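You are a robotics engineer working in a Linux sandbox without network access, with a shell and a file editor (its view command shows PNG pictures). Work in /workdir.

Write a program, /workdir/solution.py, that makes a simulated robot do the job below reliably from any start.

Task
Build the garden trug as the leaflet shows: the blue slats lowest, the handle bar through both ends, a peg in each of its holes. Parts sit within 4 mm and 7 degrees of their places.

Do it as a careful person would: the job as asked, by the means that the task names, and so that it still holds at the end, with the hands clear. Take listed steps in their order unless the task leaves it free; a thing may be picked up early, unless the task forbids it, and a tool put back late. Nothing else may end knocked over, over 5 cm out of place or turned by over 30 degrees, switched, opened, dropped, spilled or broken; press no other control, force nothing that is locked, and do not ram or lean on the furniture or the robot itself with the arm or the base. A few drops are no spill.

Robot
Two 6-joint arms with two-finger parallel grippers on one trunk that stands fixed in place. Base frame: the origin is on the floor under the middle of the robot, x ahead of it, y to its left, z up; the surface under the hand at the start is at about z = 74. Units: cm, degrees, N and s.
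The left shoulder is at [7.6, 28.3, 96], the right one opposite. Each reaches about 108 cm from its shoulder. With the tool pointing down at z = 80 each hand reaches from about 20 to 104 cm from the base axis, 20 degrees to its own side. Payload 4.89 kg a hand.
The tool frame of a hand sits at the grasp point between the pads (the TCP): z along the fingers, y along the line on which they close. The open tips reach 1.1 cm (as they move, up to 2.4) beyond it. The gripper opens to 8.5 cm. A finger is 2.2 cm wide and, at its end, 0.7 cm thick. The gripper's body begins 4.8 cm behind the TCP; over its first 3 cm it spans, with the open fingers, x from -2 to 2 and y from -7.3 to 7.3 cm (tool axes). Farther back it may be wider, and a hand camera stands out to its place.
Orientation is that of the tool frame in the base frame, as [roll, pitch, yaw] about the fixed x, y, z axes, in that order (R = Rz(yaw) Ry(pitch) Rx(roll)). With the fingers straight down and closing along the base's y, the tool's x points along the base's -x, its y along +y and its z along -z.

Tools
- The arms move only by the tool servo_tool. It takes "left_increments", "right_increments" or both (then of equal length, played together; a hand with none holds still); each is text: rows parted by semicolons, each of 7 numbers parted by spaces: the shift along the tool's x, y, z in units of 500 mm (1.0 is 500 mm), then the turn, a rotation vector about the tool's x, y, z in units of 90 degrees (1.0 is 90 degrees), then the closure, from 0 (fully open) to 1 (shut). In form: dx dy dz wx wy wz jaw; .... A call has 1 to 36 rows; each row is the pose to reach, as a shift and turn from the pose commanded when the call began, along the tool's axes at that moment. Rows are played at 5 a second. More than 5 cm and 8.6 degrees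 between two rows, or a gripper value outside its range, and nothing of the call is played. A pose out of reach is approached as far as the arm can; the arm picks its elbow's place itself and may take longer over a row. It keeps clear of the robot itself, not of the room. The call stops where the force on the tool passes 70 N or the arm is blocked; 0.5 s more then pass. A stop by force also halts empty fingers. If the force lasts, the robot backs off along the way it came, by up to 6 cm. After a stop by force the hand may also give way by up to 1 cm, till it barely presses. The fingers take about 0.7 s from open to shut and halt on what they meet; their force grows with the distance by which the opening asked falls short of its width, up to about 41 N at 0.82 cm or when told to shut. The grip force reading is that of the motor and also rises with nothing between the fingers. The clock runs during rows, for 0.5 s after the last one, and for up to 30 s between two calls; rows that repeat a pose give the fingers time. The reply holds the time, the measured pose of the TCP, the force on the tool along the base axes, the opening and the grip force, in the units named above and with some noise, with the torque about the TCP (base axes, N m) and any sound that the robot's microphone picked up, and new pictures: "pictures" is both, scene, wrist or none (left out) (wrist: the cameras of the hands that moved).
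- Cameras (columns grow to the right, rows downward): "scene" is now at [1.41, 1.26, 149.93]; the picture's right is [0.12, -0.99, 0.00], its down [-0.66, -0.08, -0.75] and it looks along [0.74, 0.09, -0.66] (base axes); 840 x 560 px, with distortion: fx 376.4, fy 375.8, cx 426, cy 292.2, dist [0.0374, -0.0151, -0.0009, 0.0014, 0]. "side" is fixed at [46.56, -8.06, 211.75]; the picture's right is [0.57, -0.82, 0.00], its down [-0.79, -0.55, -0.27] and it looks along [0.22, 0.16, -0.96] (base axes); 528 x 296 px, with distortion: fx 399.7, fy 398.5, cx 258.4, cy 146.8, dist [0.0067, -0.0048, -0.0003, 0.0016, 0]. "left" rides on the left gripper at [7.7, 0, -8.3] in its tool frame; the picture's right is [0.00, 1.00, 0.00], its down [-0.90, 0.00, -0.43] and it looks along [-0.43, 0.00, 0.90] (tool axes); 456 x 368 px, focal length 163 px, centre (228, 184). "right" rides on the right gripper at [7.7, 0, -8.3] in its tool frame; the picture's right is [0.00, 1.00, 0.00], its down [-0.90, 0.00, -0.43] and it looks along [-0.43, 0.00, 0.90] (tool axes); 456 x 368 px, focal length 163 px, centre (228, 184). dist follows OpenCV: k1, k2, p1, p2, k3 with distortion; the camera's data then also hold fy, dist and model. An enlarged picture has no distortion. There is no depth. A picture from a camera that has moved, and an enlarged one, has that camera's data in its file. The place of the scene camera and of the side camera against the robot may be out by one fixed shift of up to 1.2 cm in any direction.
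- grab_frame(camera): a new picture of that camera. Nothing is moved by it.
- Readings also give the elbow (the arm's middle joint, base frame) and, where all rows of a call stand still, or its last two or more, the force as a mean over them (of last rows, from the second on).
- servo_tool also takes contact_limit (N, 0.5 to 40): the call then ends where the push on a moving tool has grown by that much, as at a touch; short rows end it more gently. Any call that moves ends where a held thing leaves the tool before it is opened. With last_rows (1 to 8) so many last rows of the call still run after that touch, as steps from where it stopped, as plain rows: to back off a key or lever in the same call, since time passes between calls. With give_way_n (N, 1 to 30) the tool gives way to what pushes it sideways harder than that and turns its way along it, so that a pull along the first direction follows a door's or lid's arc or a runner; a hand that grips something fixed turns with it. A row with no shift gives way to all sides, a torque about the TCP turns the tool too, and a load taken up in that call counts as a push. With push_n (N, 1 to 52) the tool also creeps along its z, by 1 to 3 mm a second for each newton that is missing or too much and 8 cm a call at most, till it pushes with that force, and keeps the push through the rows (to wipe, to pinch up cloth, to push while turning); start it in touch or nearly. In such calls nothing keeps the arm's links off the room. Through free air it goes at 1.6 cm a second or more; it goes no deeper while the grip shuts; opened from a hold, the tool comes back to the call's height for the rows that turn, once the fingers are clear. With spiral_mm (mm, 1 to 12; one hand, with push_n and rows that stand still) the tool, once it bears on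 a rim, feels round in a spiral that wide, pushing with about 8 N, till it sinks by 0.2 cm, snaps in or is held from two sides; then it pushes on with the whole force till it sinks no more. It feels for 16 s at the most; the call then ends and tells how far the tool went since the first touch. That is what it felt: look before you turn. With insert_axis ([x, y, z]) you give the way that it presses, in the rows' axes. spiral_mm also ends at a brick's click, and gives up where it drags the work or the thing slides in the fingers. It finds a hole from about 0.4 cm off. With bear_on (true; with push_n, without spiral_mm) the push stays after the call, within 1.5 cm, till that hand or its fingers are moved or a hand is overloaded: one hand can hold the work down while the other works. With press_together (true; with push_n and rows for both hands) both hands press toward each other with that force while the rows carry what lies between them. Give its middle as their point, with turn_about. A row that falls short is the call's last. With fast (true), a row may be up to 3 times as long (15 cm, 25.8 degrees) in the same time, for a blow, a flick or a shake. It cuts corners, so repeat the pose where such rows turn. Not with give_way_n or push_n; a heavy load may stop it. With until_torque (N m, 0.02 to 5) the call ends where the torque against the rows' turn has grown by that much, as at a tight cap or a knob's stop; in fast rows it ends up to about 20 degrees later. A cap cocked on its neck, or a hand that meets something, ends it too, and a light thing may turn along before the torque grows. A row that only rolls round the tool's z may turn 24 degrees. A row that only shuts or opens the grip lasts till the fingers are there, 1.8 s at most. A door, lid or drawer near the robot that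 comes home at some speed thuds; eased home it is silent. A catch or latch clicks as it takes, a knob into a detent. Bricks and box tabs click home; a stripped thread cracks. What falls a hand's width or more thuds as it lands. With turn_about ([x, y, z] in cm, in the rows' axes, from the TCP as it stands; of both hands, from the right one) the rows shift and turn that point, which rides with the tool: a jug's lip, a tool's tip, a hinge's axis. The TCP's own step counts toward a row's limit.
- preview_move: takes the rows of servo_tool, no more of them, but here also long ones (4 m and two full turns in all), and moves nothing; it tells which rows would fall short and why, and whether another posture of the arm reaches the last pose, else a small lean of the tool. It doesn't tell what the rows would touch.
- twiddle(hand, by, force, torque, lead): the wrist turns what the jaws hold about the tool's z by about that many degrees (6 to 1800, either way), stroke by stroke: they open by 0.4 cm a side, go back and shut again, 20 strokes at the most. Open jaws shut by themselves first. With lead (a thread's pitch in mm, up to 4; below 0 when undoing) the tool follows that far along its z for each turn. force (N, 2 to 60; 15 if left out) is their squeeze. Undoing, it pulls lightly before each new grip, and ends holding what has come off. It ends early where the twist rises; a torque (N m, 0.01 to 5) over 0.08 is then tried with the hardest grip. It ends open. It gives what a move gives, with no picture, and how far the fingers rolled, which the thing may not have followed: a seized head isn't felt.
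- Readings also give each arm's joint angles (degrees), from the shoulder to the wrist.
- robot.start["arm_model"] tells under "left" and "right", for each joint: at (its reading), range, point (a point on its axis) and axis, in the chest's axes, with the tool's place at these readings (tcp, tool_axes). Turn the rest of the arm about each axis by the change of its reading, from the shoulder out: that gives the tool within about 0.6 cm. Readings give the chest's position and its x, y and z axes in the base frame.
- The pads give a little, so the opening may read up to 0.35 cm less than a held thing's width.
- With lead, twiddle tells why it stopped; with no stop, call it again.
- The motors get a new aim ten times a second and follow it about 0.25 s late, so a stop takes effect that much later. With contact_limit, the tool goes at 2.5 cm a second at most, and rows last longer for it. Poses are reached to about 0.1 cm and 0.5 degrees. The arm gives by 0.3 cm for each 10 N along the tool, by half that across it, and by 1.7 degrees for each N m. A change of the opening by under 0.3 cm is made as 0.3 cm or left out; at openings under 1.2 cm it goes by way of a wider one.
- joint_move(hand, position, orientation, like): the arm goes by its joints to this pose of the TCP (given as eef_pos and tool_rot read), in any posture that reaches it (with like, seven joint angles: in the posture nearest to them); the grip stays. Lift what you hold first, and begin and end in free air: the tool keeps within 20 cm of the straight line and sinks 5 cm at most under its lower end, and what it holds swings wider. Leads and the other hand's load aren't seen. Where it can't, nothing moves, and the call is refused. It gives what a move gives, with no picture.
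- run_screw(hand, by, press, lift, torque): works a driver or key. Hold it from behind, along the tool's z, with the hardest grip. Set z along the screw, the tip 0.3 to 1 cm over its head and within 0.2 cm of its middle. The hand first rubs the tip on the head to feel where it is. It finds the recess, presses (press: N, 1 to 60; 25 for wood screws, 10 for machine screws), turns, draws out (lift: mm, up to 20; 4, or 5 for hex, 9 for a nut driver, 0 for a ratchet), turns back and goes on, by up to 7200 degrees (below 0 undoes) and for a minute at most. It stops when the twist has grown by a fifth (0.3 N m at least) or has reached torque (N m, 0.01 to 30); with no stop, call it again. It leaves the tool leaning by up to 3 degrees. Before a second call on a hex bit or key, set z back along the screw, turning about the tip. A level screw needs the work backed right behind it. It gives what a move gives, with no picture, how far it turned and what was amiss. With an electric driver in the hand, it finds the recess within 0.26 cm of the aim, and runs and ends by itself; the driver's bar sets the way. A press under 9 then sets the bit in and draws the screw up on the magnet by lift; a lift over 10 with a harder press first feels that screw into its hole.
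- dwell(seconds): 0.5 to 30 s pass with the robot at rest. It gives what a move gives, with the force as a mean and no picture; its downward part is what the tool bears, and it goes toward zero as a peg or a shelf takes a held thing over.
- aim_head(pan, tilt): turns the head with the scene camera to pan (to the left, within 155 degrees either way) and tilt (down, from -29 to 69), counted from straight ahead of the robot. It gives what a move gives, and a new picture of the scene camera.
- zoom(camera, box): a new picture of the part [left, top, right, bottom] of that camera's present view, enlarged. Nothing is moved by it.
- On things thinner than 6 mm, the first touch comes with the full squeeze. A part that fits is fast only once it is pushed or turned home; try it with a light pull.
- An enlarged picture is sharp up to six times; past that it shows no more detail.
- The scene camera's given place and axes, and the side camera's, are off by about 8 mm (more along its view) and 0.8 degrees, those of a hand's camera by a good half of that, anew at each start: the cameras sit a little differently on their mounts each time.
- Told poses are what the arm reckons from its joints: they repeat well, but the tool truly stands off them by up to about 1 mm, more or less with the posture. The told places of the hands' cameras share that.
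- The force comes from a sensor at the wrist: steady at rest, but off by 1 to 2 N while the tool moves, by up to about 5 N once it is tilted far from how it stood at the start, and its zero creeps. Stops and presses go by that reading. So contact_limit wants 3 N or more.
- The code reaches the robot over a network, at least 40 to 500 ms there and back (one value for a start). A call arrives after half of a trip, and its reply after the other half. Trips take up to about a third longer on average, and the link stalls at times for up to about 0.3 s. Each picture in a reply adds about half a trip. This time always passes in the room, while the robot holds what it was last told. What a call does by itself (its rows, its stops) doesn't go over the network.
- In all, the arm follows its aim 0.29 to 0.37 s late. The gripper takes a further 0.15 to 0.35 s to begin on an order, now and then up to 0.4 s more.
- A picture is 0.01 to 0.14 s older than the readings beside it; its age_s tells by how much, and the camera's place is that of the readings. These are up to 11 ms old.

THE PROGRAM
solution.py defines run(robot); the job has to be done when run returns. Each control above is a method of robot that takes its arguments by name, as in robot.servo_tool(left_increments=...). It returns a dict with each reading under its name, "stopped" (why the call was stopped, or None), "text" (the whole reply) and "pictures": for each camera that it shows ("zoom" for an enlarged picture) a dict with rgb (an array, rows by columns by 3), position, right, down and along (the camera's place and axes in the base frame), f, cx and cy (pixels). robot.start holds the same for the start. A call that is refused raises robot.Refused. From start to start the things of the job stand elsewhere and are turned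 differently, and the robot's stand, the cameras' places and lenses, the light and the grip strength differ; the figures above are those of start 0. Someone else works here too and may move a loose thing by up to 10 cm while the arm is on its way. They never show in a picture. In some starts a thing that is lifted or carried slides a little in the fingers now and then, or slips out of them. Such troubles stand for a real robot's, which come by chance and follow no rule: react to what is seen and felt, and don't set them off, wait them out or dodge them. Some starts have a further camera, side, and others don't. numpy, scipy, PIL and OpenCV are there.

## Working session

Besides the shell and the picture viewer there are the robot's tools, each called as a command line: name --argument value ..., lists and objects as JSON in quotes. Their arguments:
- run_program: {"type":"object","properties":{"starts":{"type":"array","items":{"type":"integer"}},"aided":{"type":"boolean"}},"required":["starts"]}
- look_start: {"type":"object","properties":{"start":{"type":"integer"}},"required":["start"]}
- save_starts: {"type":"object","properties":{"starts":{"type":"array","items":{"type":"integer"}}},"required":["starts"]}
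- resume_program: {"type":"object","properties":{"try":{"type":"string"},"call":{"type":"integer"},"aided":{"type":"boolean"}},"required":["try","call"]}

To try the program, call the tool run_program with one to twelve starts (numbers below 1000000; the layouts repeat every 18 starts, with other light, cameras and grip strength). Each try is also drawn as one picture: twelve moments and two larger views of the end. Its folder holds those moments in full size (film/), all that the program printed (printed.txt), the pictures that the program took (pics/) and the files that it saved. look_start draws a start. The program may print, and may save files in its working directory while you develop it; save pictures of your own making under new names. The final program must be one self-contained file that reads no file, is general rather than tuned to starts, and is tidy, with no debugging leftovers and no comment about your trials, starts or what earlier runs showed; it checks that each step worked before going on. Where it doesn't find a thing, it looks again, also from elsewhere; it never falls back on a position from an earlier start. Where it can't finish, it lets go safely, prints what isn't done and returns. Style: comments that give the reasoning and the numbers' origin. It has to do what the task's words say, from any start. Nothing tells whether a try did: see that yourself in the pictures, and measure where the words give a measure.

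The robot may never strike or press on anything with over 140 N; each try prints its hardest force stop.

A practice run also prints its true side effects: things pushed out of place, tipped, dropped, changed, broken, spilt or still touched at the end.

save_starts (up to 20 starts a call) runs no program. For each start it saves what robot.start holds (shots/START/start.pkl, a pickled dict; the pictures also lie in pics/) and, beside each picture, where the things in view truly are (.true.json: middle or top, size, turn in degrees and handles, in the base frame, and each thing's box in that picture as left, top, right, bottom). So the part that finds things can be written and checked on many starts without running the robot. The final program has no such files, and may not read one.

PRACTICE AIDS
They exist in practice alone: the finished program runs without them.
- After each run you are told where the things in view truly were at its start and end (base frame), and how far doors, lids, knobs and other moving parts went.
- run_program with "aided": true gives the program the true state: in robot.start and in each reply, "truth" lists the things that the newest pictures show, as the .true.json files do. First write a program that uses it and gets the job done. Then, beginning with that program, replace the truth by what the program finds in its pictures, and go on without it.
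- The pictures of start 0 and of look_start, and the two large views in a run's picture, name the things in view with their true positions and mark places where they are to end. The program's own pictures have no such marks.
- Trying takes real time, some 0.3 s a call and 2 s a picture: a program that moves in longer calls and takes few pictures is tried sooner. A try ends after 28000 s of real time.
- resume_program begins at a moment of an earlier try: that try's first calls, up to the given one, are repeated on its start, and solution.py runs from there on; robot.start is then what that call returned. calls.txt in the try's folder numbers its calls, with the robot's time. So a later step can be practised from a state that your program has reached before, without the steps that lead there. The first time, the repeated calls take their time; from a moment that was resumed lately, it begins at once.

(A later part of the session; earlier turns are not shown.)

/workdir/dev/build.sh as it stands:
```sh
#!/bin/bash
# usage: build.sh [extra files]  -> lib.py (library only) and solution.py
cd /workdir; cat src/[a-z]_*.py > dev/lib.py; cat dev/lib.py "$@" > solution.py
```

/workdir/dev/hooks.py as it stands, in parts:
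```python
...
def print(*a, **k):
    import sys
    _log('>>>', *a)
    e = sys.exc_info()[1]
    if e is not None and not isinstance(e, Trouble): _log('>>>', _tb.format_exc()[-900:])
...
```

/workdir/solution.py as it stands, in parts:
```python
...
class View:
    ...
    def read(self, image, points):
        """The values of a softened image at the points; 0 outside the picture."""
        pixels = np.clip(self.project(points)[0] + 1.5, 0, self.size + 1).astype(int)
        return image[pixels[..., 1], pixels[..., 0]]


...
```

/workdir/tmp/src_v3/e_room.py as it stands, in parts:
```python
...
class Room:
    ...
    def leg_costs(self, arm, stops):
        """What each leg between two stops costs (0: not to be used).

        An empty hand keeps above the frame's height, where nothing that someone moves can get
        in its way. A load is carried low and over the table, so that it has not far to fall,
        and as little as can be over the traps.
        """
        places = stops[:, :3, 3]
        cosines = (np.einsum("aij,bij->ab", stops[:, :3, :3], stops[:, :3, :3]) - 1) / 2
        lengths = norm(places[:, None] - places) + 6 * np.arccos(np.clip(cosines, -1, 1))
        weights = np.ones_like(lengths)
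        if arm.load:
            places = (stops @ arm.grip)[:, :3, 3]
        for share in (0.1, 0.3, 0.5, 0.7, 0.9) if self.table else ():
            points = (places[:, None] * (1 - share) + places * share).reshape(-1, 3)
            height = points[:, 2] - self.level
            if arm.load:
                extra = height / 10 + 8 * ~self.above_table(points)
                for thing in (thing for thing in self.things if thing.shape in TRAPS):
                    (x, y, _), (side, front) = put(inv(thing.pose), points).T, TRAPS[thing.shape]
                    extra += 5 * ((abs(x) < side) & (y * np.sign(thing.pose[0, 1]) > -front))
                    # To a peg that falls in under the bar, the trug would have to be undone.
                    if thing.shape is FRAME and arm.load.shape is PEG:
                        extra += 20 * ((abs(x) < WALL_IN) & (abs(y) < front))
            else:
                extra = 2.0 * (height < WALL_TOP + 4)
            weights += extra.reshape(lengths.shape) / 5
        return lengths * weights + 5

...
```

```bash
cd /workdir; cat src/h_job.py
```

```text
# --------------------------------------------------------------------------------------------
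# The job
# --------------------------------------------------------------------------------------------

# About so many mishaps are put right before the job is given up; grave ones weigh more.
PATIENCE = 24
# A real grip is never quite the planned one, so it may fall short of the plan's margins.
GRIP_SLACK = 0.35


class Job:
    def __init__(self, robot):
        self.rig = Rig(robot)
        self.room = Room(self.rig)
        self.sight = Sight(self.rig, self.room)
        self.frame = frame = self.sight.frame
        self.bar = next(part for part in self.sight.parts if part.shape is BAR)
        rows = ("a blue slat in its groove", BLUE_SLAT), ("a plain slat on a blue one", PLAIN_SLAT)
        self.stages = [[slat_place(name, shape, frame, side, row) for side in (-1, 1)]
                       for row, (name, shape) in enumerate(rows)]
        self.stages += [[bar_place(frame)], [peg_place(self.bar, end) for end in (-1, 1)]]
        self.ready = self.inspected = False
        # The place being filled, and how often that was tried with the present hold.
        self.target, self.tries = None, 0
        # How many grips in a row have failed, and a part that no hand has been able to get at.
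        self.misses, self.stuck = 0, None
        self.patience = PATIENCE

    # ---- taking and giving

    def approach(self, arm, T, hold):
        self.rig.set_opening(arm, hold.opening)
        try:
            self.room.go(arm, backed(T, HOVER))
        except Trouble:
            self.room.snags.append(T)
            raise

    def close_on(self, arm, part, hold):
        """From above the part, go down and grip it; if that fails, come back up empty."""
        rig, T = self.rig, part.pose @ hold.tool
        rig.move(arm, [backed(T, HOVER - 1)], 1.0)
        if rig.move(arm, [T], 0.6, contact_limit=4.0) and apart(arm.pose, T)[0] > 0.3:
            fault = f"the fingers met something on the way down to the {part.name}"
        else:
            rig.set_opening(arm, 0)
            # The pads give by up to 0.35 cm. In a rough hold the part may turn as they close.
            least = EMPTY if hold.use == "shift" else hold.width - 0.45
            if least < arm.opening < hold.width + 0.3:
                arm.hold(part)
                arm.use, self.tries = hold.use, 0
                return
            fault = f"the fingers shut to {arm.opening} cm on the {part.name}"
        self.room.snags.append(T)
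        self.let_go(arm, hold.opening)
        raise Trouble(fault)

    def let_go(self, arm, opening=None):
        arm.load = None
        self.rig.set_opening(arm, opening or arm.opening + 2 * LEAVING + 0.05)
        self.rig.move(arm, [backed(arm.aim, 4)], 1.0)

    def reach_for(self, arm, part, hold, twin):
        """Bring the hand over the part, and make sure that all is still as it was."""
        rig, sight = self.rig, self.sight
        part.pose = twin
        self.approach(arm, twin @ hold.tool, hold)
        if not sight.check_frame([rig.look(None, self.frame.corners, 4.0)]):
            raise Trouble("the frame has been moved")
        views = [rig.look(arm, part.corners), rig.look(None, part.corners, 4.0)]
        if not sight.confirm(part, views) or differ(part.shape, part.pose, twin) > 1:
            sight.lose(part)
            raise Trouble(f"the {part.name} is not where it was")
        part.pose = nearest_twin(part.shape, part.pose, twin)

    def take(self, arm, part, hold, twin, lift):
        self.reach_for(arm, part, hold, twin)
        try:
            self.close_on(arm, part, hold)
        except Trouble:
            self.misses += 1
            self.sight.lose(part)
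            raise
        self.misses = 0
        if part is self.stuck:
            self.stuck = None
        # Out of the trug, a slat has to come up all the way between the walls.
        for _ in range(4 if lift else 0):
            self.rig.move(arm, [raised(arm.aim, HOVER)], 1.0)
            if part.gap(self.frame, 0.5) >= 0.5:
                break

    def slide(self, thing, arm, start, end):
        """Come down with the shut fingers, stroke the thing along, and come up again."""
        rig = self.rig
        self.patience -= 2
        if not rig.move(arm, [start], 0.6, contact_limit=4.0):
            if thing.shape is PEG:
                rig.move(arm, [end], 0.5, contact_limit=4.0)
            else:
                # The pads have to press harder than the thing weighs; the first rows are for that.
                rig.play(arm, [start] * 10 + arm.linkage.glide(start, end, 0.5, 5),
                         push_n=15.0 if thing is self.frame else 5.0)
            thing.pose = end @ inv(start) @ thing.pose
        rig.move(arm, [backed(arm.aim, HOVER)], 1.0)

    def free(self, part, arm, start, end):
        """Slide a part into the open. It may turn or roll on the way, so it is then looked for."""
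        self.reach_for(arm, part, Hold(inv(part.pose) @ start, 0, play=0), part.pose)
        self.slide(part, arm, start, end)
        self.sight.lose(part)
        self.misses = 0

    def draw_frame(self, planner, direction):
        """Draw the frame that way by its floor. False if there is no room for that."""
        rig, sight, frame = self.rig, self.sight, self.frame
        riders = [part for part in sight.parts if part.seat is not None]
        if stroke := planner.drawing(frame, riders, unit(direction * np.array([1, 1, 0]))):
            arm, start, end = stroke
            self.approach(arm, start, Hold(None, 0, play=0))
            self.slide(frame, arm, start, end)
            sight.follow_frame()
            sight.check_frame([rig.look(camera, frame.corners, 4.0) for camera in (arm, None)])
        return bool(stroke)

    def take_out(self, stuck):
        """Take hold of one of the parts put in last, the nearest to the stuck one, to lay it
        aside. False if there is none that a hand can draw out."""
        filled = [[place for place in stage if place.part] for stage in self.stages]
        for place in sorted(next(filter(None, filled[::-1]), []),
                            key=lambda place: norm(place.part.middle - stuck.middle)):
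            part = place.part
            cost, *plan = Planner(self.room, place).pick_up(part, seated=True)
            arm, hold, twin, way = plan if cost < np.inf else [None] * 4
            if way:
                self.target, place.part, part.seat = place, None, None
                self.patience -= 1
                self.take(arm, part, hold, twin, lift=False)
                arm.use = "shift"
                return True
        return False

    def make_room(self, planner, part):
        """For a part that no hand can get at, even after a fresh look: if the trug hems it in,
        draw that away or undo it a little."""
        if part is self.stuck and part.gap(self.frame, 6) < 6:
            away = self.frame.middle - part.middle
            if not self.inside(part) and self.draw_frame(planner, away) or self.take_out(part):
                return
        self.stuck = part
        self.sight.lose(part)
        raise Trouble(f"no hand can get at the {part.name}", weight=3)

    def pass_on(self, giver, T, twin, hold):
        """Take the load to the meeting and give it into the other hand."""
        rig, part, taker = self.rig, giver.load, self.rig.other(giver)
        part.pose = part.pose @ twin
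        giver.hold(part)
        self.room.go(giver, T)
        self.approach(taker, part.pose @ hold.tool, hold)
        views = [rig.look(camera, part.corners) for camera in (taker, giver, None)]
        self.sight.find_in_hand(giver, views)
        self.close_on(taker, part, hold)
        self.let_go(giver)

    def set_down(self, arm, T):
        """Put the load down with the tool at T or, without a T, on whatever is right below it."""
        part = arm.load
        if T is None:
            T = raised(arm.aim, self.room.level - part.corners[:, 2].min())
        else:
            self.room.go(arm, raised(T, 3))
        self.rig.move(arm, [T], 0.4, contact_limit=3.0)
        self.let_go(arm)
        self.sight.lose(part)

    # ---- putting in

    def watch(self, arm, place, hold, way, before=()):
        """Post the other hand where its camera sees the part go in, across the head's gaze and
        clear of the arm, also at the poses that it takes before."""
        host, part = place.host.pose, Thing("part", place.shape, None)
        poses = [host @ station @ hold.tool for station in (*way.poses[1::-1], *way.poses[2:])]
        stances = [Stance(arm.linkage, T, hold.width + 2 * LEAVING, part, inv(hold.tool))
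                   for T in (*poses, backed(poses[-1], 4), *before)]
        points = put(host @ way.poses[1], place.shape.probes[::7])
        gaze = unit(points.mean(0) - self.rig.head_picture["position"])

        def merit(direction, distance, T):
            return norm(np.cross(direction, gaze)) - distance / 40

        self.room.outlook(self.rig.other(arm), points, self.room.besides(arm.load), merit, stances)

    def views_of(self, arm, place, part):
        """The part and its place, from all three cameras."""
        in_bar = place.host is self.bar
        points = np.vstack([part.corners, put(place.pose, part.shape.corners) if in_bar
                            else self.frame.corners])
        return [self.rig.look(camera, points, 3.5 if in_bar else 1.0)
                for camera in (arm, None, self.rig.other(arm))]

    def measure(self, arm, place):
        """See the load against its host, and with that its grip."""
        sight, part, host = self.sight, arm.load, place.host
        views = self.views_of(arm, place, part)
        sight.find_in_hand(arm, views)
        things = list(dict.fromkeys((part, self.frame, host)))
        before = [thing.pose for thing in things]
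        unknowns = [loose(part, HELD, arm.pads), loose(self.frame), *sight.slack(views)]
        if host is self.bar:
            # The bar can slide in the windows, but has little other play.
            unknowns.append(loose(host, (0.3, 0.05, 0.04, 0.5, 0.15, 0.15), host.pose))
        if min(fit(views, things, unknowns, self.room.things).values()) < FAIR_FIT:
            for thing, T in zip(things, before):
                thing.pose = T
            raise Trouble(f"the {part.name} and its place do not show as they should")
        if host is self.bar:
            host.seat = inv(self.frame.pose) @ host.pose
        sight.follow_frame()
        arm.hold(part)

    def guide(self, arm, goal, key, pace=0.6):
        """Bring the load to the goal pose, with its key point exact. A chamfer that shifts the
        frame into line may stop the first push; the second is a little firmer."""
        load = arm.load
        error = Rotation.from_matrix(goal[:3, :3] @ load.pose[:3, :3].T).as_rotvec(degrees=True)
        if abs(error).max() > 0.3:
            pivot = shift(*put(load.pose, key))
            self.rig.move(arm, [pivot @ twist(np.r_[0, 0, 0, error]) @ inv(pivot) @ arm.aim], 0.5)
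        # Whole steps of the arm's 1 mm lattice are carried out as they are asked.
        for limit in (4.0, 7.0):
            step = np.round(put(goal, key) - put(load.pose, key), 1)
            path = [shift(*step) @ arm.aim]
            stopped = step.any() and self.rig.move(arm, path, pace, contact_limit=limit)
            if not stopped or norm(put(goal, key) - put(load.pose, key)) < 0.25:
                return
        raise Trouble(f"the {load.name} met something on its way in")

    def align(self, arm, place, station, key):
        """Measure and correct until the load stands at the station."""
        for _ in range(4):
            self.measure(arm, place)
            goal = place.host.pose @ station
            settled = differ(place.shape, arm.load.pose, goal) < 0.25
            self.guide(arm, goal, key)
            if settled:
                return
        raise Trouble(f"the {arm.load.name} does not come in line with its place")

    def insert(self, arm, place, way):
        part, host = arm.load, place.host
        if not way.begun:
            self.room.go(arm, host.pose @ way.poses[0] @ inv(arm.grip))
        for step, (station, key) in enumerate(zip(way.poses, way.keys)):
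            if step:
                self.guide(arm, host.pose @ station, key, 0.5)
            # The bar is checked in its seat, too: the pegs need both its holes outside.
            if station is not way.poses[-1] or part is self.bar:
                self.align(arm, place, station, key)
            # If the part has swung between the pads, the hand now leans and needs other room.
            # Its model is about 5 mm too large where that tells.
            deepest = arm.bare(host.pose @ way.poses[-1] @ inv(arm.grip))
            if not step and self.room.gap(arm, deepest, ()) < -0.5:
                raise Trouble(f"the {part.name} has shifted so that the hand has no room")
            if host is self.bar and put(station, (0, 0, -PEG_HALF))[2] < BAR_SIDE - 0.3:
                # With its tip in the bore, the peg draws the bar to the middle, where its head
                # clears the wall.
                host.seat = shift(-host.seat[0, 3]) @ host.seat
                self.sight.follow_frame()
                self.guide(arm, host.pose @ station, key, 0.3)
        self.let_go(arm)
        part.pose = nearest_twin(part.shape, place.pose, part.pose)
        if not (self.sight.confirm(part, self.views_of(arm, place, part), STEADY)
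                and self.note_seat(part, place)):
            self.sight.lose(part)
            raise Trouble(f"the {part.name} does not sit in its place")

    def note_seat(self, part, place):
        """Count the place as done if the part sits there, well within the task's 4 mm and 7°."""
        T = nearest_twin(part.shape, part.pose, place.pose)
        distance, angle = apart(T, place.pose)
        if distance < 0.3 and angle < 5:
            part.pose, part.seat, place.part = T, inv(self.frame.pose) @ T, part
        return place.part is part

    def deliver(self, arm, place):
        """Get the load on from where it is: in, to the other hand, or else back on the table.
        A hold that has failed three times is given up for a fresh one."""
        planner, part = Planner(self.room, place), arm.load
        self.tries += 1
        hold = Hold(inv(arm.grip), arm.opening, use="shift" if self.tries > 3 else arm.use)
        if hold.use != "shift":
            self.sight.check_frame([self.rig.look(None, self.frame.corners, 4.0)])
        rest = place.rest_from(part.pose)
        way = planner.way_in(arm, hold, rest, GRIP_SLACK)[1]
        if rest and not way:
            self.guide(arm, place.host.pose @ rest.begun.poses[0], rest.keys[0])
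        if way:
            self.watch(arm, place, hold, way)
            self.insert(arm, place, way)
        elif meeting := planner.meeting(arm, hold):
            self.pass_on(arm, *meeting)
        else:
            self.set_down(arm, planner.resting_pose(arm) if self.tries <= 5 else None)

    # ---- the order of the work

    def open_places(self):
        """The places still open in the first stage that is not done, the farthest first."""
        for stage in self.stages:
            if places := [place for place in stage if place.part is None]:
                return sorted(places, key=lambda place: -place.pose[0, 3])
        return []

    def inside(self, part):
        points = put(inv(self.frame.pose) @ part.pose, part.shape.probes)
        return (abs(points[:, :2]) < FRAME.half[:2]).all(1).any()

    def loose_parts(self, places):
        """Make sure of the parts that lie about. Returns those that are due for these places,
        and those that the trug hems in."""
        sight = self.sight
        self.room.park()
        sight.review()
        parts = [part for part in sight.parts if part.seat is None]
        for part in parts:
            due = part.shape is places[0].shape
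            # A part that lies unseen might be knocked over, so none stays lost for long.
            if part.pose is None and (due or part.clue is not None or not self.target):
                sight.hunt(part, [place.pose for place in places if due])
        parts = [part for part in parts if part.pose is not None]
        return ([part for part in parts if part.shape is places[0].shape],
                [part for part in parts if part is self.stuck or self.inside(part)])

    def fit_next(self, places):
        """Bring one of the parts for these places as far as one hand can."""
        due, hemmed = self.loose_parts(places)
        if not due:
            raise Trouble(f"there is nothing to be seen that makes {places[0].name}", weight=6)
        if any(self.note_seat(part, place) for part in due for place in places):
            return
        # A part that is half in comes first, then one that the trug hems in. If that is not due
        # yet, it gets a place with no way in, and so is laid aside.
        begun = [([part], place) for part in due for place in places if place.begun_by(part)]
        early = [([part], Place("aside", part.shape, self.frame, np.eye(4), []))
                 for part in hemmed if part not in due]
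        parts, self.target = [*begun, *early, (hemmed or due, places[0])][0]
        planner = Planner(self.room, self.target)
        if not (begun or hemmed or planner.in_reach()):
            if not self.draw_frame(planner, -self.frame.middle):
                raise Trouble("the frame stands out of reach", weight=6)
            return
        cost, *plan, part = cheapest([(*planner.pick_up(part), part) for part in parts])
        # If grips keep failing, the spot is tighter than it looks.
        if (cost == np.inf or self.misses > 1) and (stroke := planner.freeing(part)):
            self.free(part, *stroke)
        elif cost == np.inf:
            self.make_room(planner, part)
        else:
            arm, hold, twin, way = plan
            if way:
                self.watch(arm, self.target, hold, way, descent(twin @ hold.tool))
            self.take(arm, part, hold, twin, lift=not begun)
            if way:
                self.insert(arm, self.target, way)

    def inspect(self):
        """A last look at what could have been knocked out, the bar and the pegs: a part that
        does not show is looked for again."""
        self.room.park()
        views = self.sight.overview()
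        self.sight.check_frame(views)
        for place in itertools.chain(*self.stages[2:]):
            if self.sight.search(place.part, views).lack(place.part.pose) > 0.45:
                self.sight.lose(place.part)
                place.part = None
        self.inspected = True

    def advance(self):
        """Do the next piece of work."""
        loaded = [arm for arm in self.rig.arms if arm.load]
        if not self.ready:
            self.room.park()
            self.sight.first_look()
            self.ready = True
        elif loaded:
            self.deliver(loaded[0], self.target)
        elif places := self.open_places():
            self.fit_next(places)
        else:
            self.inspect()

    def attempt(self, step, *arguments):
        """Take a step and report what goes wrong in it."""
        # Each step costs a little patience: passing a part back and forth has to end, too.
        self.patience -= 0.2
        try:
            try:
                step(*arguments)
            except Dropped as drop:
                self.sight.lose(drop.thing)
                self.rig.move(drop.arm, [backed(drop.arm.aim, 3)], 1.0)
                raise
        except Exception as trouble:
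            print(f"Trouble: {trouble}.")
            self.patience -= getattr(trouble, "weight", 3)

    def build(self):
        places = list(itertools.chain(*self.stages))
        while self.patience > 0 and not (self.inspected and all(place.part for place in places)):
            self.attempt(self.advance)
        # Whatever is still held is put down, and the hands are taken away.
        for arm, self.tries in itertools.product(self.rig.arms, (3, 5)):
            if arm.load:
                self.attempt(self.deliver, arm, self.target)
        self.attempt(self.room.park)
        for place in places:
            if place.part is None:
                print(f"Not done: {place.name}.")


def run(robot):
    Job(robot).build()
```

```bash
cd /workdir; python - <<'E'
p='src/e_room.py'
s=open(p).read()
old="# To a peg that falls in under the bar, the trug would have to be undone."
new="# To fetch a peg from under the bar, the trug would have to be undone."
assert old in s
open(p,'w').write(s.replace(old,new))
E
dev/build.sh; awk 'length>100' solution.py; python -c "import solution; print('ok')"; grep -n "open(\|pickle\|truth\|imwrite" solution.py; cp solution.py tmp/final_v2.py; md5sum solution.py; rm -rf __pycache__
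```

```text
ok
7dde909e50c7d1322786b56bda86eef6  solution.py
```

run_program --starts '[124,125,126,127,128,129,130,131,132,133,134,135]'

```text
start 124: the program ran to its end; ended at 666 s after 301 calls; force stops 0; side effects: none; picture: runs/035_start124/film.png
truly, at the start (base frame, cm): trug frame middle [82.1, 15.6, 83.0], turned -76.0 degrees; side slat middle [79.6, 42.5, 76.5], turned -90.0 degrees; side slat middle [79.6, -12.5, 76.5], turned -90.0 degrees; side slat middle [84.4, 42.5, 76.5], turned -90.0 degrees; side slat middle [84.4, -12.5, 76.5], turned -90.0 degrees; handle bar middle [62.9, 22.9, 75.0], turned -86.0 degrees; locking peg middle [55.4, -8.7, 76.5], turned -165.0 degrees; locking peg middle [75.7, -24.2, 76.5], turned -14.0 degrees
truly, at the end (base frame, cm): trug frame middle [82.0, 15.6, 83.0], turned -76.0 degrees; side slat middle [86.6, 16.7, 77.1], turned 104.0 degrees; side slat middle [77.5, 14.5, 77.1], turned 104.0 degrees; side slat middle [86.6, 16.7, 80.9], turned 104.0 degrees; side slat middle [77.5, 14.5, 80.9], turned 104.0 degrees; handle bar middle [82.0, 15.6, 88.9], turned 104.0 degrees; locking peg middle [85.1, 3.0, 89.6], turned 103.0 degrees; locking peg middle [78.8, 28.1, 89.6], turned -62.0 degrees
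Trouble: the blue slat slipped out of the left hand.

start 125: the program ran to its end; ended at 934 s after 399 calls; force stops 0; side effects: none; picture: runs/035_start125/film.png
truly, at the start (base frame, cm): trug frame middle [79.8, 9.3, 83.0], turned -89.0 degrees; side slat middle [79.6, 37.5, 76.5], turned -90.0 degrees; side slat middle [79.6, -17.5, 76.5], turned -90.0 degrees; side slat middle [84.4, 37.5, 76.5], turned -90.0 degrees; side slat middle [84.4, -17.5, 76.5], turned -90.0 degrees; handle bar middle [68.4, 9.0, 75.0], turned -90.0 degrees; locking peg middle [61.3, -18.6, 76.5], turned 44.0 degrees; locking peg middle [64.7, 0.8, 76.5], turned 78.0 degrees
truly, at the end (base frame, cm): trug frame middle [79.8, 9.3, 83.0], turned -90.0 degrees; side slat middle [84.4, 9.4, 77.1], turned 90.0 degrees; side slat middle [75.1, 9.3, 77.1], turned 90.0 degrees; side slat middle [84.5, 9.4, 80.9], turned 91.0 degrees; side slat middle [75.1, 9.2, 80.9], turned -90.0 degrees; handle bar middle [79.8, 9.3, 88.9], turned 91.0 degrees; locking peg middle [79.7, 22.3, 89.6], turned 135.0 degrees; locking peg middle [79.9, -3.7, 89.6], turned 136.0 degrees
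Trouble: the peg slipped out of the right hand.

start 126: the program ran to its end; ended at 626 s after 297 calls; force stops 0; side effects: none; picture: runs/035_start126/film.png
truly, at the start (base frame, cm): trug frame middle [80.7, 17.1, 83.0], turned -92.0 degrees; side slat middle [79.6, 47.5, 76.5], turned -90.0 degrees; side slat middle [79.6, -7.5, 76.5], turned -90.0 degrees; side slat middle [84.4, 47.5, 76.5], turned -90.0 degrees; side slat middle [84.4, -7.5, 76.5], turned -90.0 degrees; handle bar middle [70.3, 17.7, 75.0], turned -90.0 degrees; locking peg middle [87.6, -3.5, 76.5], turned -131.0 degrees; locking peg middle [90.6, 8.0, 76.5], turned 162.0 degrees
truly, at the end (base frame, cm): trug frame middle [80.7, 17.1, 83.0], turned -92.0 degrees; side slat middle [85.4, 16.9, 77.1], turned 88.0 degrees; side slat middle [76.0, 17.3, 77.1], turned 88.0 degrees; side slat middle [85.4, 16.9, 80.9], turned 88.0 degrees; side slat middle [76.0, 17.2, 80.9], turned 88.0 degrees; handle bar middle [80.7, 17.1, 88.9], turned 88.0 degrees; locking peg middle [81.2, 30.0, 89.6], turned 134.0 degrees; locking peg middle [80.2, 4.1, 89.6], turned -25.0 degrees

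start 127: the program ran to its end; ended at 1533 s after 483 calls; force stops 0; side effects: none; picture: runs/035_start127/film.png
truly, at the start (base frame, cm): trug frame middle [86.0, 20.8, 83.0], turned -112.0 degrees; side slat middle [84.6, 47.5, 76.5], turned -90.0 degrees; side slat middle [84.6, -7.5, 76.5], turned -90.0 degrees; side slat middle [89.4, 47.5, 76.5], turned -90.0 degrees; side slat middle [89.4, -7.5, 76.5], turned -90.0 degrees; handle bar middle [65.8, 19.7, 75.0], turned -74.0 degrees; locking peg middle [95.0, -5.8, 76.5], turned -10.0 degrees; locking peg middle [66.4, -10.7, 76.5], turned 166.0 degrees
truly, at the end (base frame, cm): trug frame middle [86.0, 20.8, 83.0], turned -112.0 degrees; side slat middle [90.4, 19.0, 77.1], turned 68.0 degrees; side slat middle [81.6, 22.5, 77.1], turned -112.0 degrees; side slat middle [90.4, 19.1, 80.9], turned -112.0 degrees; side slat middle [81.7, 22.5, 80.9], turned 68.0 degrees; handle bar middle [86.0, 20.7, 88.9], turned -112.0 degrees; locking peg middle [108.9, -11.0, 74.8], turned -5.0 degrees; locking peg middle [90.8, 32.8, 89.6], turned 99.0 degrees
Trouble: the plain slat slipped out of the right hand.
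Trouble: the peg slipped out of the left hand.
Trouble: the peg slipped out of the right hand.
Trouble: the peg slipped out of the left hand.
Trouble: no hand can get at the peg.
Trouble: no hand can get at the peg.
Trouble: no hand can get at the peg.
Trouble: no hand can get at the peg.
Trouble: no hand can get at the peg.
Trouble: no hand can get at the peg.
Not done: a peg in the bar.

start 128: the program ran to its end; ended at 646 s after 296 calls; force stops 0; side effects: none; picture: runs/035_start128/film.png
truly, at the start (base frame, cm): trug frame middle [72.5, 21.5, 83.0], turned -92.0 degrees; side slat middle [69.6, 47.5, 76.5], turned -90.0 degrees; side slat middle [69.6, -7.5, 76.5], turned -90.0 degrees; side slat middle [74.4, 47.5, 76.5], turned -90.0 degrees; side slat middle [74.4, -7.5, 76.5], turned -90.0 degrees; handle bar middle [58.9, 19.3, 75.0], turned -102.0 degrees; locking peg middle [63.3, 41.6, 76.5], turned 113.0 degrees; locking peg middle [85.4, -4.6, 76.5], turned 110.0 degrees; leaflet middle [94.6, 27.8, 87.3], turned -83.0 degrees
truly, at the end (base frame, cm): trug frame middle [72.5, 21.6, 83.0], turned -92.0 degrees; side slat middle [77.2, 21.5, 77.1], turned 88.0 degrees; side slat middle [67.9, 21.7, 77.1], turned -92.0 degrees; side slat middle [77.2, 21.5, 80.9], turned 88.0 degrees; side slat middle [67.9, 21.7, 80.9], turned -92.0 degrees; handle bar middle [72.5, 21.6, 88.9], turned -92.0 degrees; locking peg middle [73.0, 34.7, 89.6], turned -169.0 degrees; locking peg middle [72.1, 8.7, 89.6], turned -174.0 degrees

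start 129: the program ran to its end; ended at 796 s after 340 calls; force stops 0; side effects: none; picture: runs/035_start129/film.png
truly, at the start (base frame, cm): trug frame middle [81.8, 5.7, 83.0], turned -75.0 degrees; side slat middle [84.6, 32.5, 76.5], turned -90.0 degrees; side slat middle [84.6, -22.5, 76.5], turned -90.0 degrees; side slat middle [89.4, 32.5, 76.5], turned -90.0 degrees; side slat middle [89.4, -22.5, 76.5], turned -90.0 degrees; handle bar middle [65.2, 10.7, 75.0], turned 94.0 degrees; locking peg middle [77.6, -29.2, 76.5], turned 84.0 degrees; locking peg middle [61.1, -9.9, 76.5], turned 16.0 degrees
truly, at the end (base frame, cm): trug frame middle [81.8, 5.7, 83.0], turned -76.0 degrees; side slat middle [86.3, 6.7, 77.1], turned -76.0 degrees; side slat middle [77.3, 4.5, 77.1], turned -76.0 degrees; side slat middle [86.4, 6.8, 80.9], turned 104.0 degrees; side slat middle [77.3, 4.5, 80.9], turned -76.0 degrees; handle bar middle [81.8, 5.7, 88.9], turned -76.0 degrees; locking peg middle [78.6, 18.2, 89.6], turned 0.0 degrees; locking peg middle [85.1, -7.0, 89.6], turned -75.0 degrees
Trouble: the peg slipped out of the left hand.

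start 130: the program ran to its end; ended at 800 s after 325 calls; force stops 0; side effects: none; picture: runs/035_start130/film.png
truly, at the start (base frame, cm): trug frame middle [73.1, 17.5, 83.0], turned -93.0 degrees; side slat middle [74.6, 47.5, 76.5], turned -90.0 degrees; side slat middle [74.6, -7.5, 76.5], turned -90.0 degrees; side slat middle [79.4, 47.5, 76.5], turned -90.0 degrees; side slat middle [79.4, -7.5, 76.5], turned -90.0 degrees; handle bar middle [56.6, -0.9, 75.0], turned 68.0 degrees; locking peg middle [83.6, 33.2, 76.5], turned 52.0 degrees; locking peg middle [85.1, 3.0, 76.5], turned 136.0 degrees
truly, at the end (base frame, cm): trug frame middle [74.3, 23.3, 83.0], turned -94.0 degrees; side slat middle [78.9, 22.9, 77.1], turned 86.0 degrees; side slat middle [69.6, 23.6, 77.1], turned -94.0 degrees; side slat middle [79.0, 22.9, 80.9], turned 86.0 degrees; side slat middle [69.6, 23.7, 80.9], turned -94.0 degrees; handle bar middle [74.3, 23.3, 88.9], turned 86.0 degrees; locking peg middle [73.3, 10.4, 89.6], turned -75.0 degrees; locking peg middle [75.2, 36.2, 89.6], turned 56.0 degrees
Trouble: the cameras do not agree on where the frame stands.
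Trouble: the plain slat is not where it was.

start 131: the program ran to its end; ended at 823 s after 369 calls; force stops 0; side effects: none; picture: runs/035_start131/film.png
truly, at the start (base frame, cm): trug frame middle [78.7, 16.1, 83.0], turned -87.0 degrees; side slat middle [74.6, 42.5, 76.5], turned -90.0 degrees; side slat middle [74.6, -12.5, 76.5], turned -90.0 degrees; side slat middle [79.4, 42.5, 76.5], turned -90.0 degrees; side slat middle [79.4, -12.5, 76.5], turned -90.0 degrees; handle bar middle [54.9, 21.4, 75.0], turned 88.0 degrees; locking peg middle [83.0, -4.7, 76.5], turned 93.0 degrees; locking peg middle [64.2, 8.3, 76.5], turned -134.0 degrees
truly, at the end (base frame, cm): trug frame middle [78.1, 15.9, 83.0], turned -85.0 degrees; side slat middle [82.8, 16.3, 77.1], turned -85.0 degrees; side slat middle [73.5, 15.5, 77.1], turned 95.0 degrees; side slat middle [82.8, 16.3, 80.9], turned 95.0 degrees; side slat middle [73.4, 15.5, 80.9], turned 95.0 degrees; handle bar middle [78.2, 15.8, 88.9], turned -85.0 degrees; locking peg middle [77.0, 28.7, 89.6], turned -7.0 degrees; locking peg middle [79.4, 2.9, 89.6], turned 157.0 degrees
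Trouble: the blue slat and its place do not show as they should.
Trouble: the blue slat slipped out of the left hand.

start 132: the program ran to its end; ended at 747 s after 287 calls; force stops 0; side effects: none; picture: runs/035_start132/film.png
truly, at the start (base frame, cm): trug frame middle [79.1, 22.0, 83.0], turned -90.0 degrees; side slat middle [79.6, 47.5, 76.5], turned -90.0 degrees; side slat middle [79.6, -7.5, 76.5], turned -90.0 degrees; side slat middle [84.4, 47.5, 76.5], turned -90.0 degrees; side slat middle [84.4, -7.5, 76.5], turned -90.0 degrees; handle bar middle [66.3, 24.9, 75.0], turned -102.0 degrees; locking peg middle [91.5, -6.9, 76.5], turned -28.0 degrees; locking peg middle [89.6, 5.6, 76.5], turned 142.0 degrees
truly, at the end (base frame, cm): trug frame middle [79.2, 22.0, 83.0], turned -90.0 degrees; side slat middle [83.9, 22.1, 77.1], turned 91.0 degrees; side slat middle [74.5, 21.9, 77.1], turned 90.0 degrees; side slat middle [83.9, 22.1, 80.9], turned 91.0 degrees; side slat middle [74.5, 22.1, 80.9], turned 90.0 degrees; handle bar middle [79.1, 21.9, 88.9], turned -90.0 degrees; locking peg middle [79.2, 9.0, 89.6], turned 47.0 degrees; locking peg middle [79.0, 35.0, 89.6], turned 11.0 degrees

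start 133: the program ran to its end; ended at 760 s after 284 calls; force stops 0; side effects: none; picture: runs/035_start133/film.png
truly, at the start (base frame, cm): trug frame middle [74.0, 12.6, 83.0], turned -93.0 degrees; side slat middle [74.6, 37.5, 76.5], turned -90.0 degrees; side slat middle [74.6, -17.5, 76.5], turned -90.0 degrees; side slat middle [79.4, 37.5, 76.5], turned -90.0 degrees; side slat middle [79.4, -17.5, 76.5], turned -90.0 degrees; handle bar middle [60.8, 19.8, 75.0], turned -104.0 degrees; locking peg middle [83.1, 1.3, 76.5], turned 67.0 degrees; locking peg middle [60.7, -2.2, 76.5], turned -81.0 degrees; leaflet middle [98.0, 20.7, 87.3], turned -94.0 degrees
truly, at the end (base frame, cm): trug frame middle [74.0, 12.6, 83.0], turned -93.0 degrees; side slat middle [78.7, 12.4, 77.1], turned 87.0 degrees; side slat middle [69.2, 12.8, 77.1], turned -93.0 degrees; side slat middle [78.6, 12.3, 80.9], turned 87.0 degrees; side slat middle [69.2, 12.8, 80.9], turned -93.0 degrees; handle bar middle [74.0, 12.6, 88.9], turned -93.0 degrees; locking peg middle [73.3, -0.4, 89.6], turned 44.0 degrees; locking peg middle [74.6, 25.5, 89.6], turned 41.0 degrees

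start 134: the program ran to its end; ended at 675 s after 280 calls; force stops 0; side effects: none; picture: runs/035_start134/film.png
truly, at the start (base frame, cm): trug frame middle [75.9, 13.6, 83.0], turned -107.0 degrees; side slat middle [74.6, 42.5, 76.5], turned -90.0 degrees; side slat middle [74.6, -12.5, 76.5], turned -90.0 degrees; side slat middle [79.4, 42.5, 76.5], turned -90.0 degrees; side slat middle [79.4, -12.5, 76.5], turned -90.0 degrees; handle bar middle [59.3, 34.9, 75.0], turned 79.0 degrees; locking peg middle [62.7, -2.8, 76.5], turned 147.0 degrees; locking peg middle [58.7, 12.3, 76.5], turned -87.0 degrees
truly, at the end (base frame, cm): trug frame middle [75.8, 13.6, 83.0], turned -107.0 degrees; side slat middle [80.3, 12.3, 77.1], turned -107.0 degrees; side slat middle [71.4, 15.1, 77.1], turned 73.0 degrees; side slat middle [80.3, 12.3, 80.9], turned -107.0 degrees; side slat middle [71.3, 15.0, 80.9], turned -107.0 degrees; handle bar middle [75.8, 13.7, 88.9], turned 73.0 degrees; locking peg middle [72.1, 1.2, 89.6], turned -141.0 degrees; locking peg middle [79.6, 26.1, 89.6], turned -1.0 degrees

start 135: the program ran to its end; ended at 622 s after 307 calls; force stops 0; side effects: none; picture: runs/035_start135/film.png
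truly, at the start (base frame, cm): trug frame middle [91.1, 17.6, 83.0], turned -83.0 degrees; side slat middle [89.6, 47.5, 76.5], turned -90.0 degrees; side slat middle [89.6, -7.5, 76.5], turned -90.0 degrees; side slat middle [94.4, 47.5, 76.5], turned -90.0 degrees; side slat middle [94.4, -7.5, 76.5], turned -90.0 degrees; handle bar middle [70.4, 22.8, 75.0], turned 84.0 degrees; locking peg middle [78.6, 15.5, 76.5], turned -129.0 degrees; locking peg middle [83.3, -13.5, 76.5], turned -171.0 degrees
truly, at the end (base frame, cm): trug frame middle [91.1, 17.6, 83.0], turned -83.0 degrees; side slat middle [95.8, 18.2, 77.1], turned -83.0 degrees; side slat middle [86.5, 17.0, 77.1], turned -83.0 degrees; side slat middle [95.7, 18.2, 80.9], turned 97.0 degrees; side slat middle [86.4, 17.1, 80.9], turned -82.0 degrees; handle bar middle [91.0, 17.6, 88.9], turned 97.0 degrees; locking peg middle [89.3, 30.4, 89.6], turned 165.0 degrees; locking peg middle [92.7, 4.6, 89.6], turned -120.0 degrees
```

View /workdir/runs/035_start127/film.png

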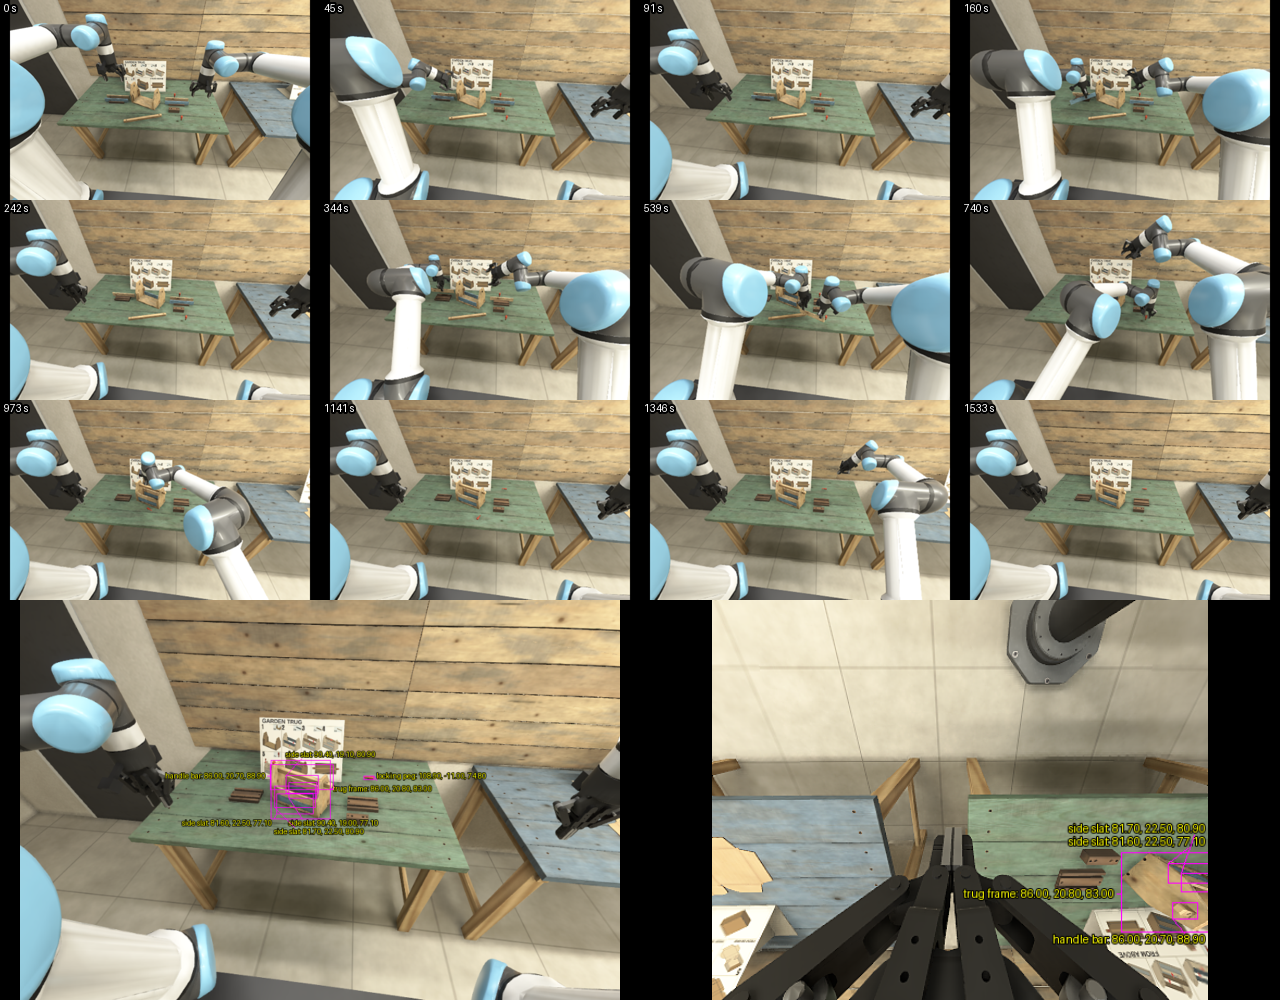

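View /workdir/runs/035_start131/film.png

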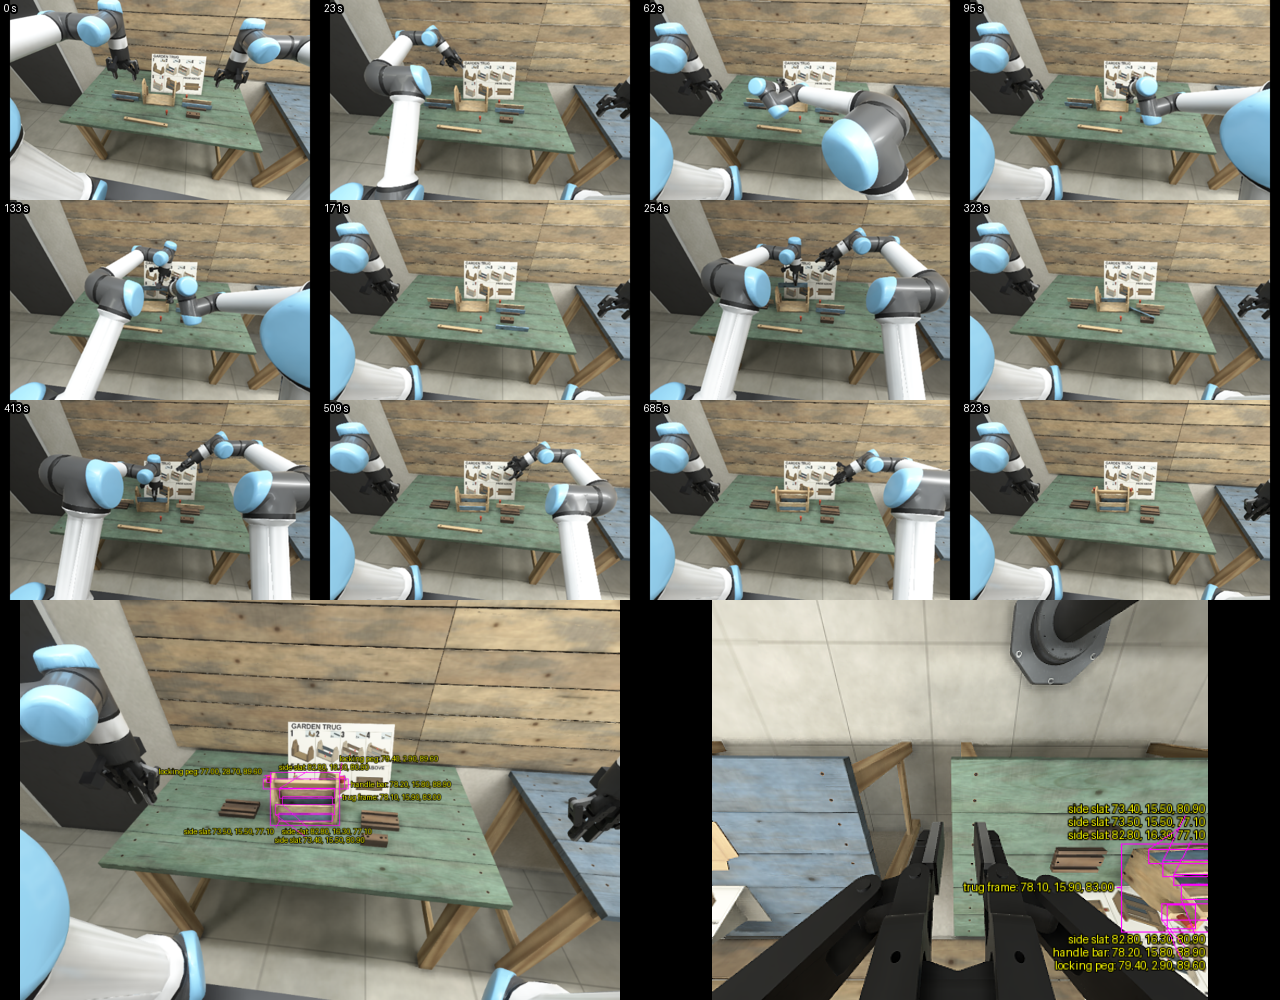

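```bash
cd /workdir; ls runs/035_start127 runs/035_start127/pics | head -30; ls runs/035_start127/pics | wc -l; grep -n "" runs/035_start127/calls.txt | sed -n '1,5p'; wc -l runs/035_start127/calls.txt
```

```text
runs/035_start127:
calls.txt
film
film.png
pics
printed.txt
solution.py

runs/035_start127/pics:
000_left.json
000_left.png
000_right.json
000_right.png
000_scene.json
000_scene.png
000_side.json
000_side.png
004_scene.json
004_scene.png
005_zoom.json
005_zoom.png
008_zoom.json
008_zoom.png
009_zoom.json
009_zoom.png
012_zoom.json
012_zoom.png
015_zoom.json
015_zoom.png
019_zoom.json
468
1:1 3.2 s servo_tool
2:2 6.8 s servo_tool
3:3 8.4 s aim_head
4:4 9.1 s zoom
5:5 15.5 s servo_tool
483 runs/035_start127/calls.txt
```

```bash
cd /workdir; ls dev | tr '\n' ' '; echo; cat dev/world.py; cat dev/t_rec.py; ls -d runs/*start1 runs/*start19 runs/*start37 runs/*start55 runs/*start109 2>/dev/null
```

```text
build.sh cal0.py cal1.py collect1.py colstat.py common.py debug.py e1.py e10.py e11.py e12.py e13.py e14.py e15.py e16.py e17.py e18.py e19.py e2.py e20.py e21.py e22.py e23.py e24.py e25.py e26.py e27.py e28.py e29.py e3.py e30.py e31.py e32.py e33.py e34.py e35.py e36.py e37.py e4.py e5.py e6.py e7.py e8.py e9.py ed.py explore1.py force_drop.py force_inside.py force_push.py force_rand.py force_seat.py geo_fit.py geo_fit2.py hook_resume.py hooks.py lg.sh lib.py look_hand.py only_bar.py replay.py servo_test.py sheet.py show.sh slips.py stack.py t_a.py t_b.py t_body.py t_c.py t_chain.py t_col.py t_col2.py t_dbg.py t_det.py t_ev.py t_far.py t_flat.py t_floor.py t_free.py t_h.py t_hand.py t_i.py t_lost.py t_m.py t_mask.py t_plan.py t_r4.py t_r5.py t_rec.py t_reg.py t_reg2.py t_risk.py t_roll.py t_roll2.py t_route.py t_routes.py t_sheet.py t_sheet2.py t_sheet3.py t_show.py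 t_within.py t_x.py t_y.py world.py 
"""Offline worlds from the saved truths."""
import sys; sys.path.insert(0,'/workdir/dev')
from lib import *
import pickle,json,glob,time
np.set_printoptions(precision=1,suppress=True,linewidth=180)
class R:
    class Refused(Exception): pass
def world(n):
    r=R();r.start=pickle.load(open(f'/workdir/shots/{n}/start.pkl','rb'));job=Job(r);s,room=job.sight,job.room
    th={}
    for f in glob.glob(f'/workdir/shots/{n}/pics/*.true.json'):
        for t in json.load(open(f))['things']: th[(t['name'],*t['centre'])]=t
    th=list(th.values());at=lambda t,z:shift(*t['centre'][:2],z)@turn('z',t['yaw'])
    sl=sorted([t for t in th if t['name']=='side slat'],key=lambda t:t['centre'][0]);bx=sl[0]['centre'][0];ys=sorted(t['centre'][1] for t in sl)
    room.table=Thing('table',Shape([box((bx-28,bx+42),(ys[0]-35,ys[-1]+37),(-3,0))],step=10),shift(z=74))
    s.enter(s.frame,at([t for t in th if t['name']=='trug frame'][0],74))
    for p,t in zip([p for p in s.parts if 'slat' in p.name],sl):
        s.enter(p,at(t,76.5));room.things.append(Thing('rack',RACK,at(t,74)))
    s.enter(job.bar,at([t for t in th if t['name']=='handle bar'][0],75))
    for p,t in zip(s.parts[5:],[t for t in th if t['name']=='locking peg']): s.enter(p,at(t,76.5))
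    s.enter(s.block,shift(bx-8.7,ys[0]+2.5,74)@turn('z',90))
    s.enter(s.leaflet,shift(max(bx+15,s.frame.pose[0,3]+13),s.frame.pose[1,3]+3,74)@turn('z',-90))
    for a in job.rig.arms: a.pose=a.aim=a.rest
    return job

class U(pickle.Unpickler):
    def persistent_load(s,p):
        if p[0]=='shape': return globals()[p[1]]
        r=R();r.start=p[1];return r
def undump(f): return U(open(glob.glob('/workdir/runs/'+f+'*.pkl')[0],'rb')).load()
def fmt(T): return f"{T[:3,3]} rpy{Rotation.from_matrix(T[:3,:3]).as_euler('xyz',degrees=True).round()}"
from world import *
np.set_printoptions(precision=2,suppress=True,linewidth=180)
b0=Sight.best_fit
def bf(self,thing,*a,**k):
    r=b0(self,thing,*a,**k)
    if '-v' in sys.argv: print('     ',thing.shape in CREASED,round(r,2),fmt(thing.pose))
    return r
Sight.best_fit=bf
for f in [a for a in sys.argv[1:] if a!='-v']:
    d=undump(f);job=d['job'];views=d['views'];s=job.sight;part=d['part'];job.room.snags=[]
    hints=[T for T in d['hints'] if not (abs(T[2,1])>0.9999 and abs(T[2,3]-job.room.level-1.65)<0.1)]
    s.recognise(part,views,d['spot'],hints)
    if part.pose is None: print(f,'none');continue
    print(f,fmt(part.pose),'local',fmt(inv(s.frame.pose)@part.pose))
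    pl=Planner(job.room,job.open_places()[0]);r=pl.pick_up(part);print('  pick',round(r[0],1),len(r)>2 and (r[1].name,r[2].use,r[2].opening,fmt(r[2].tool)))
    if r[0]==np.inf: st=pl.freeing(part);print('  free',st and (st[0].name,fmt(st[1]),(st[2]-st[1])[:3,3]))
runs/004_start1
runs/011_start1
runs/012_start1
runs/015_start37
runs/016_start55
runs/019_start1
runs/020_start1
runs/023_start109
runs/033_start1
```

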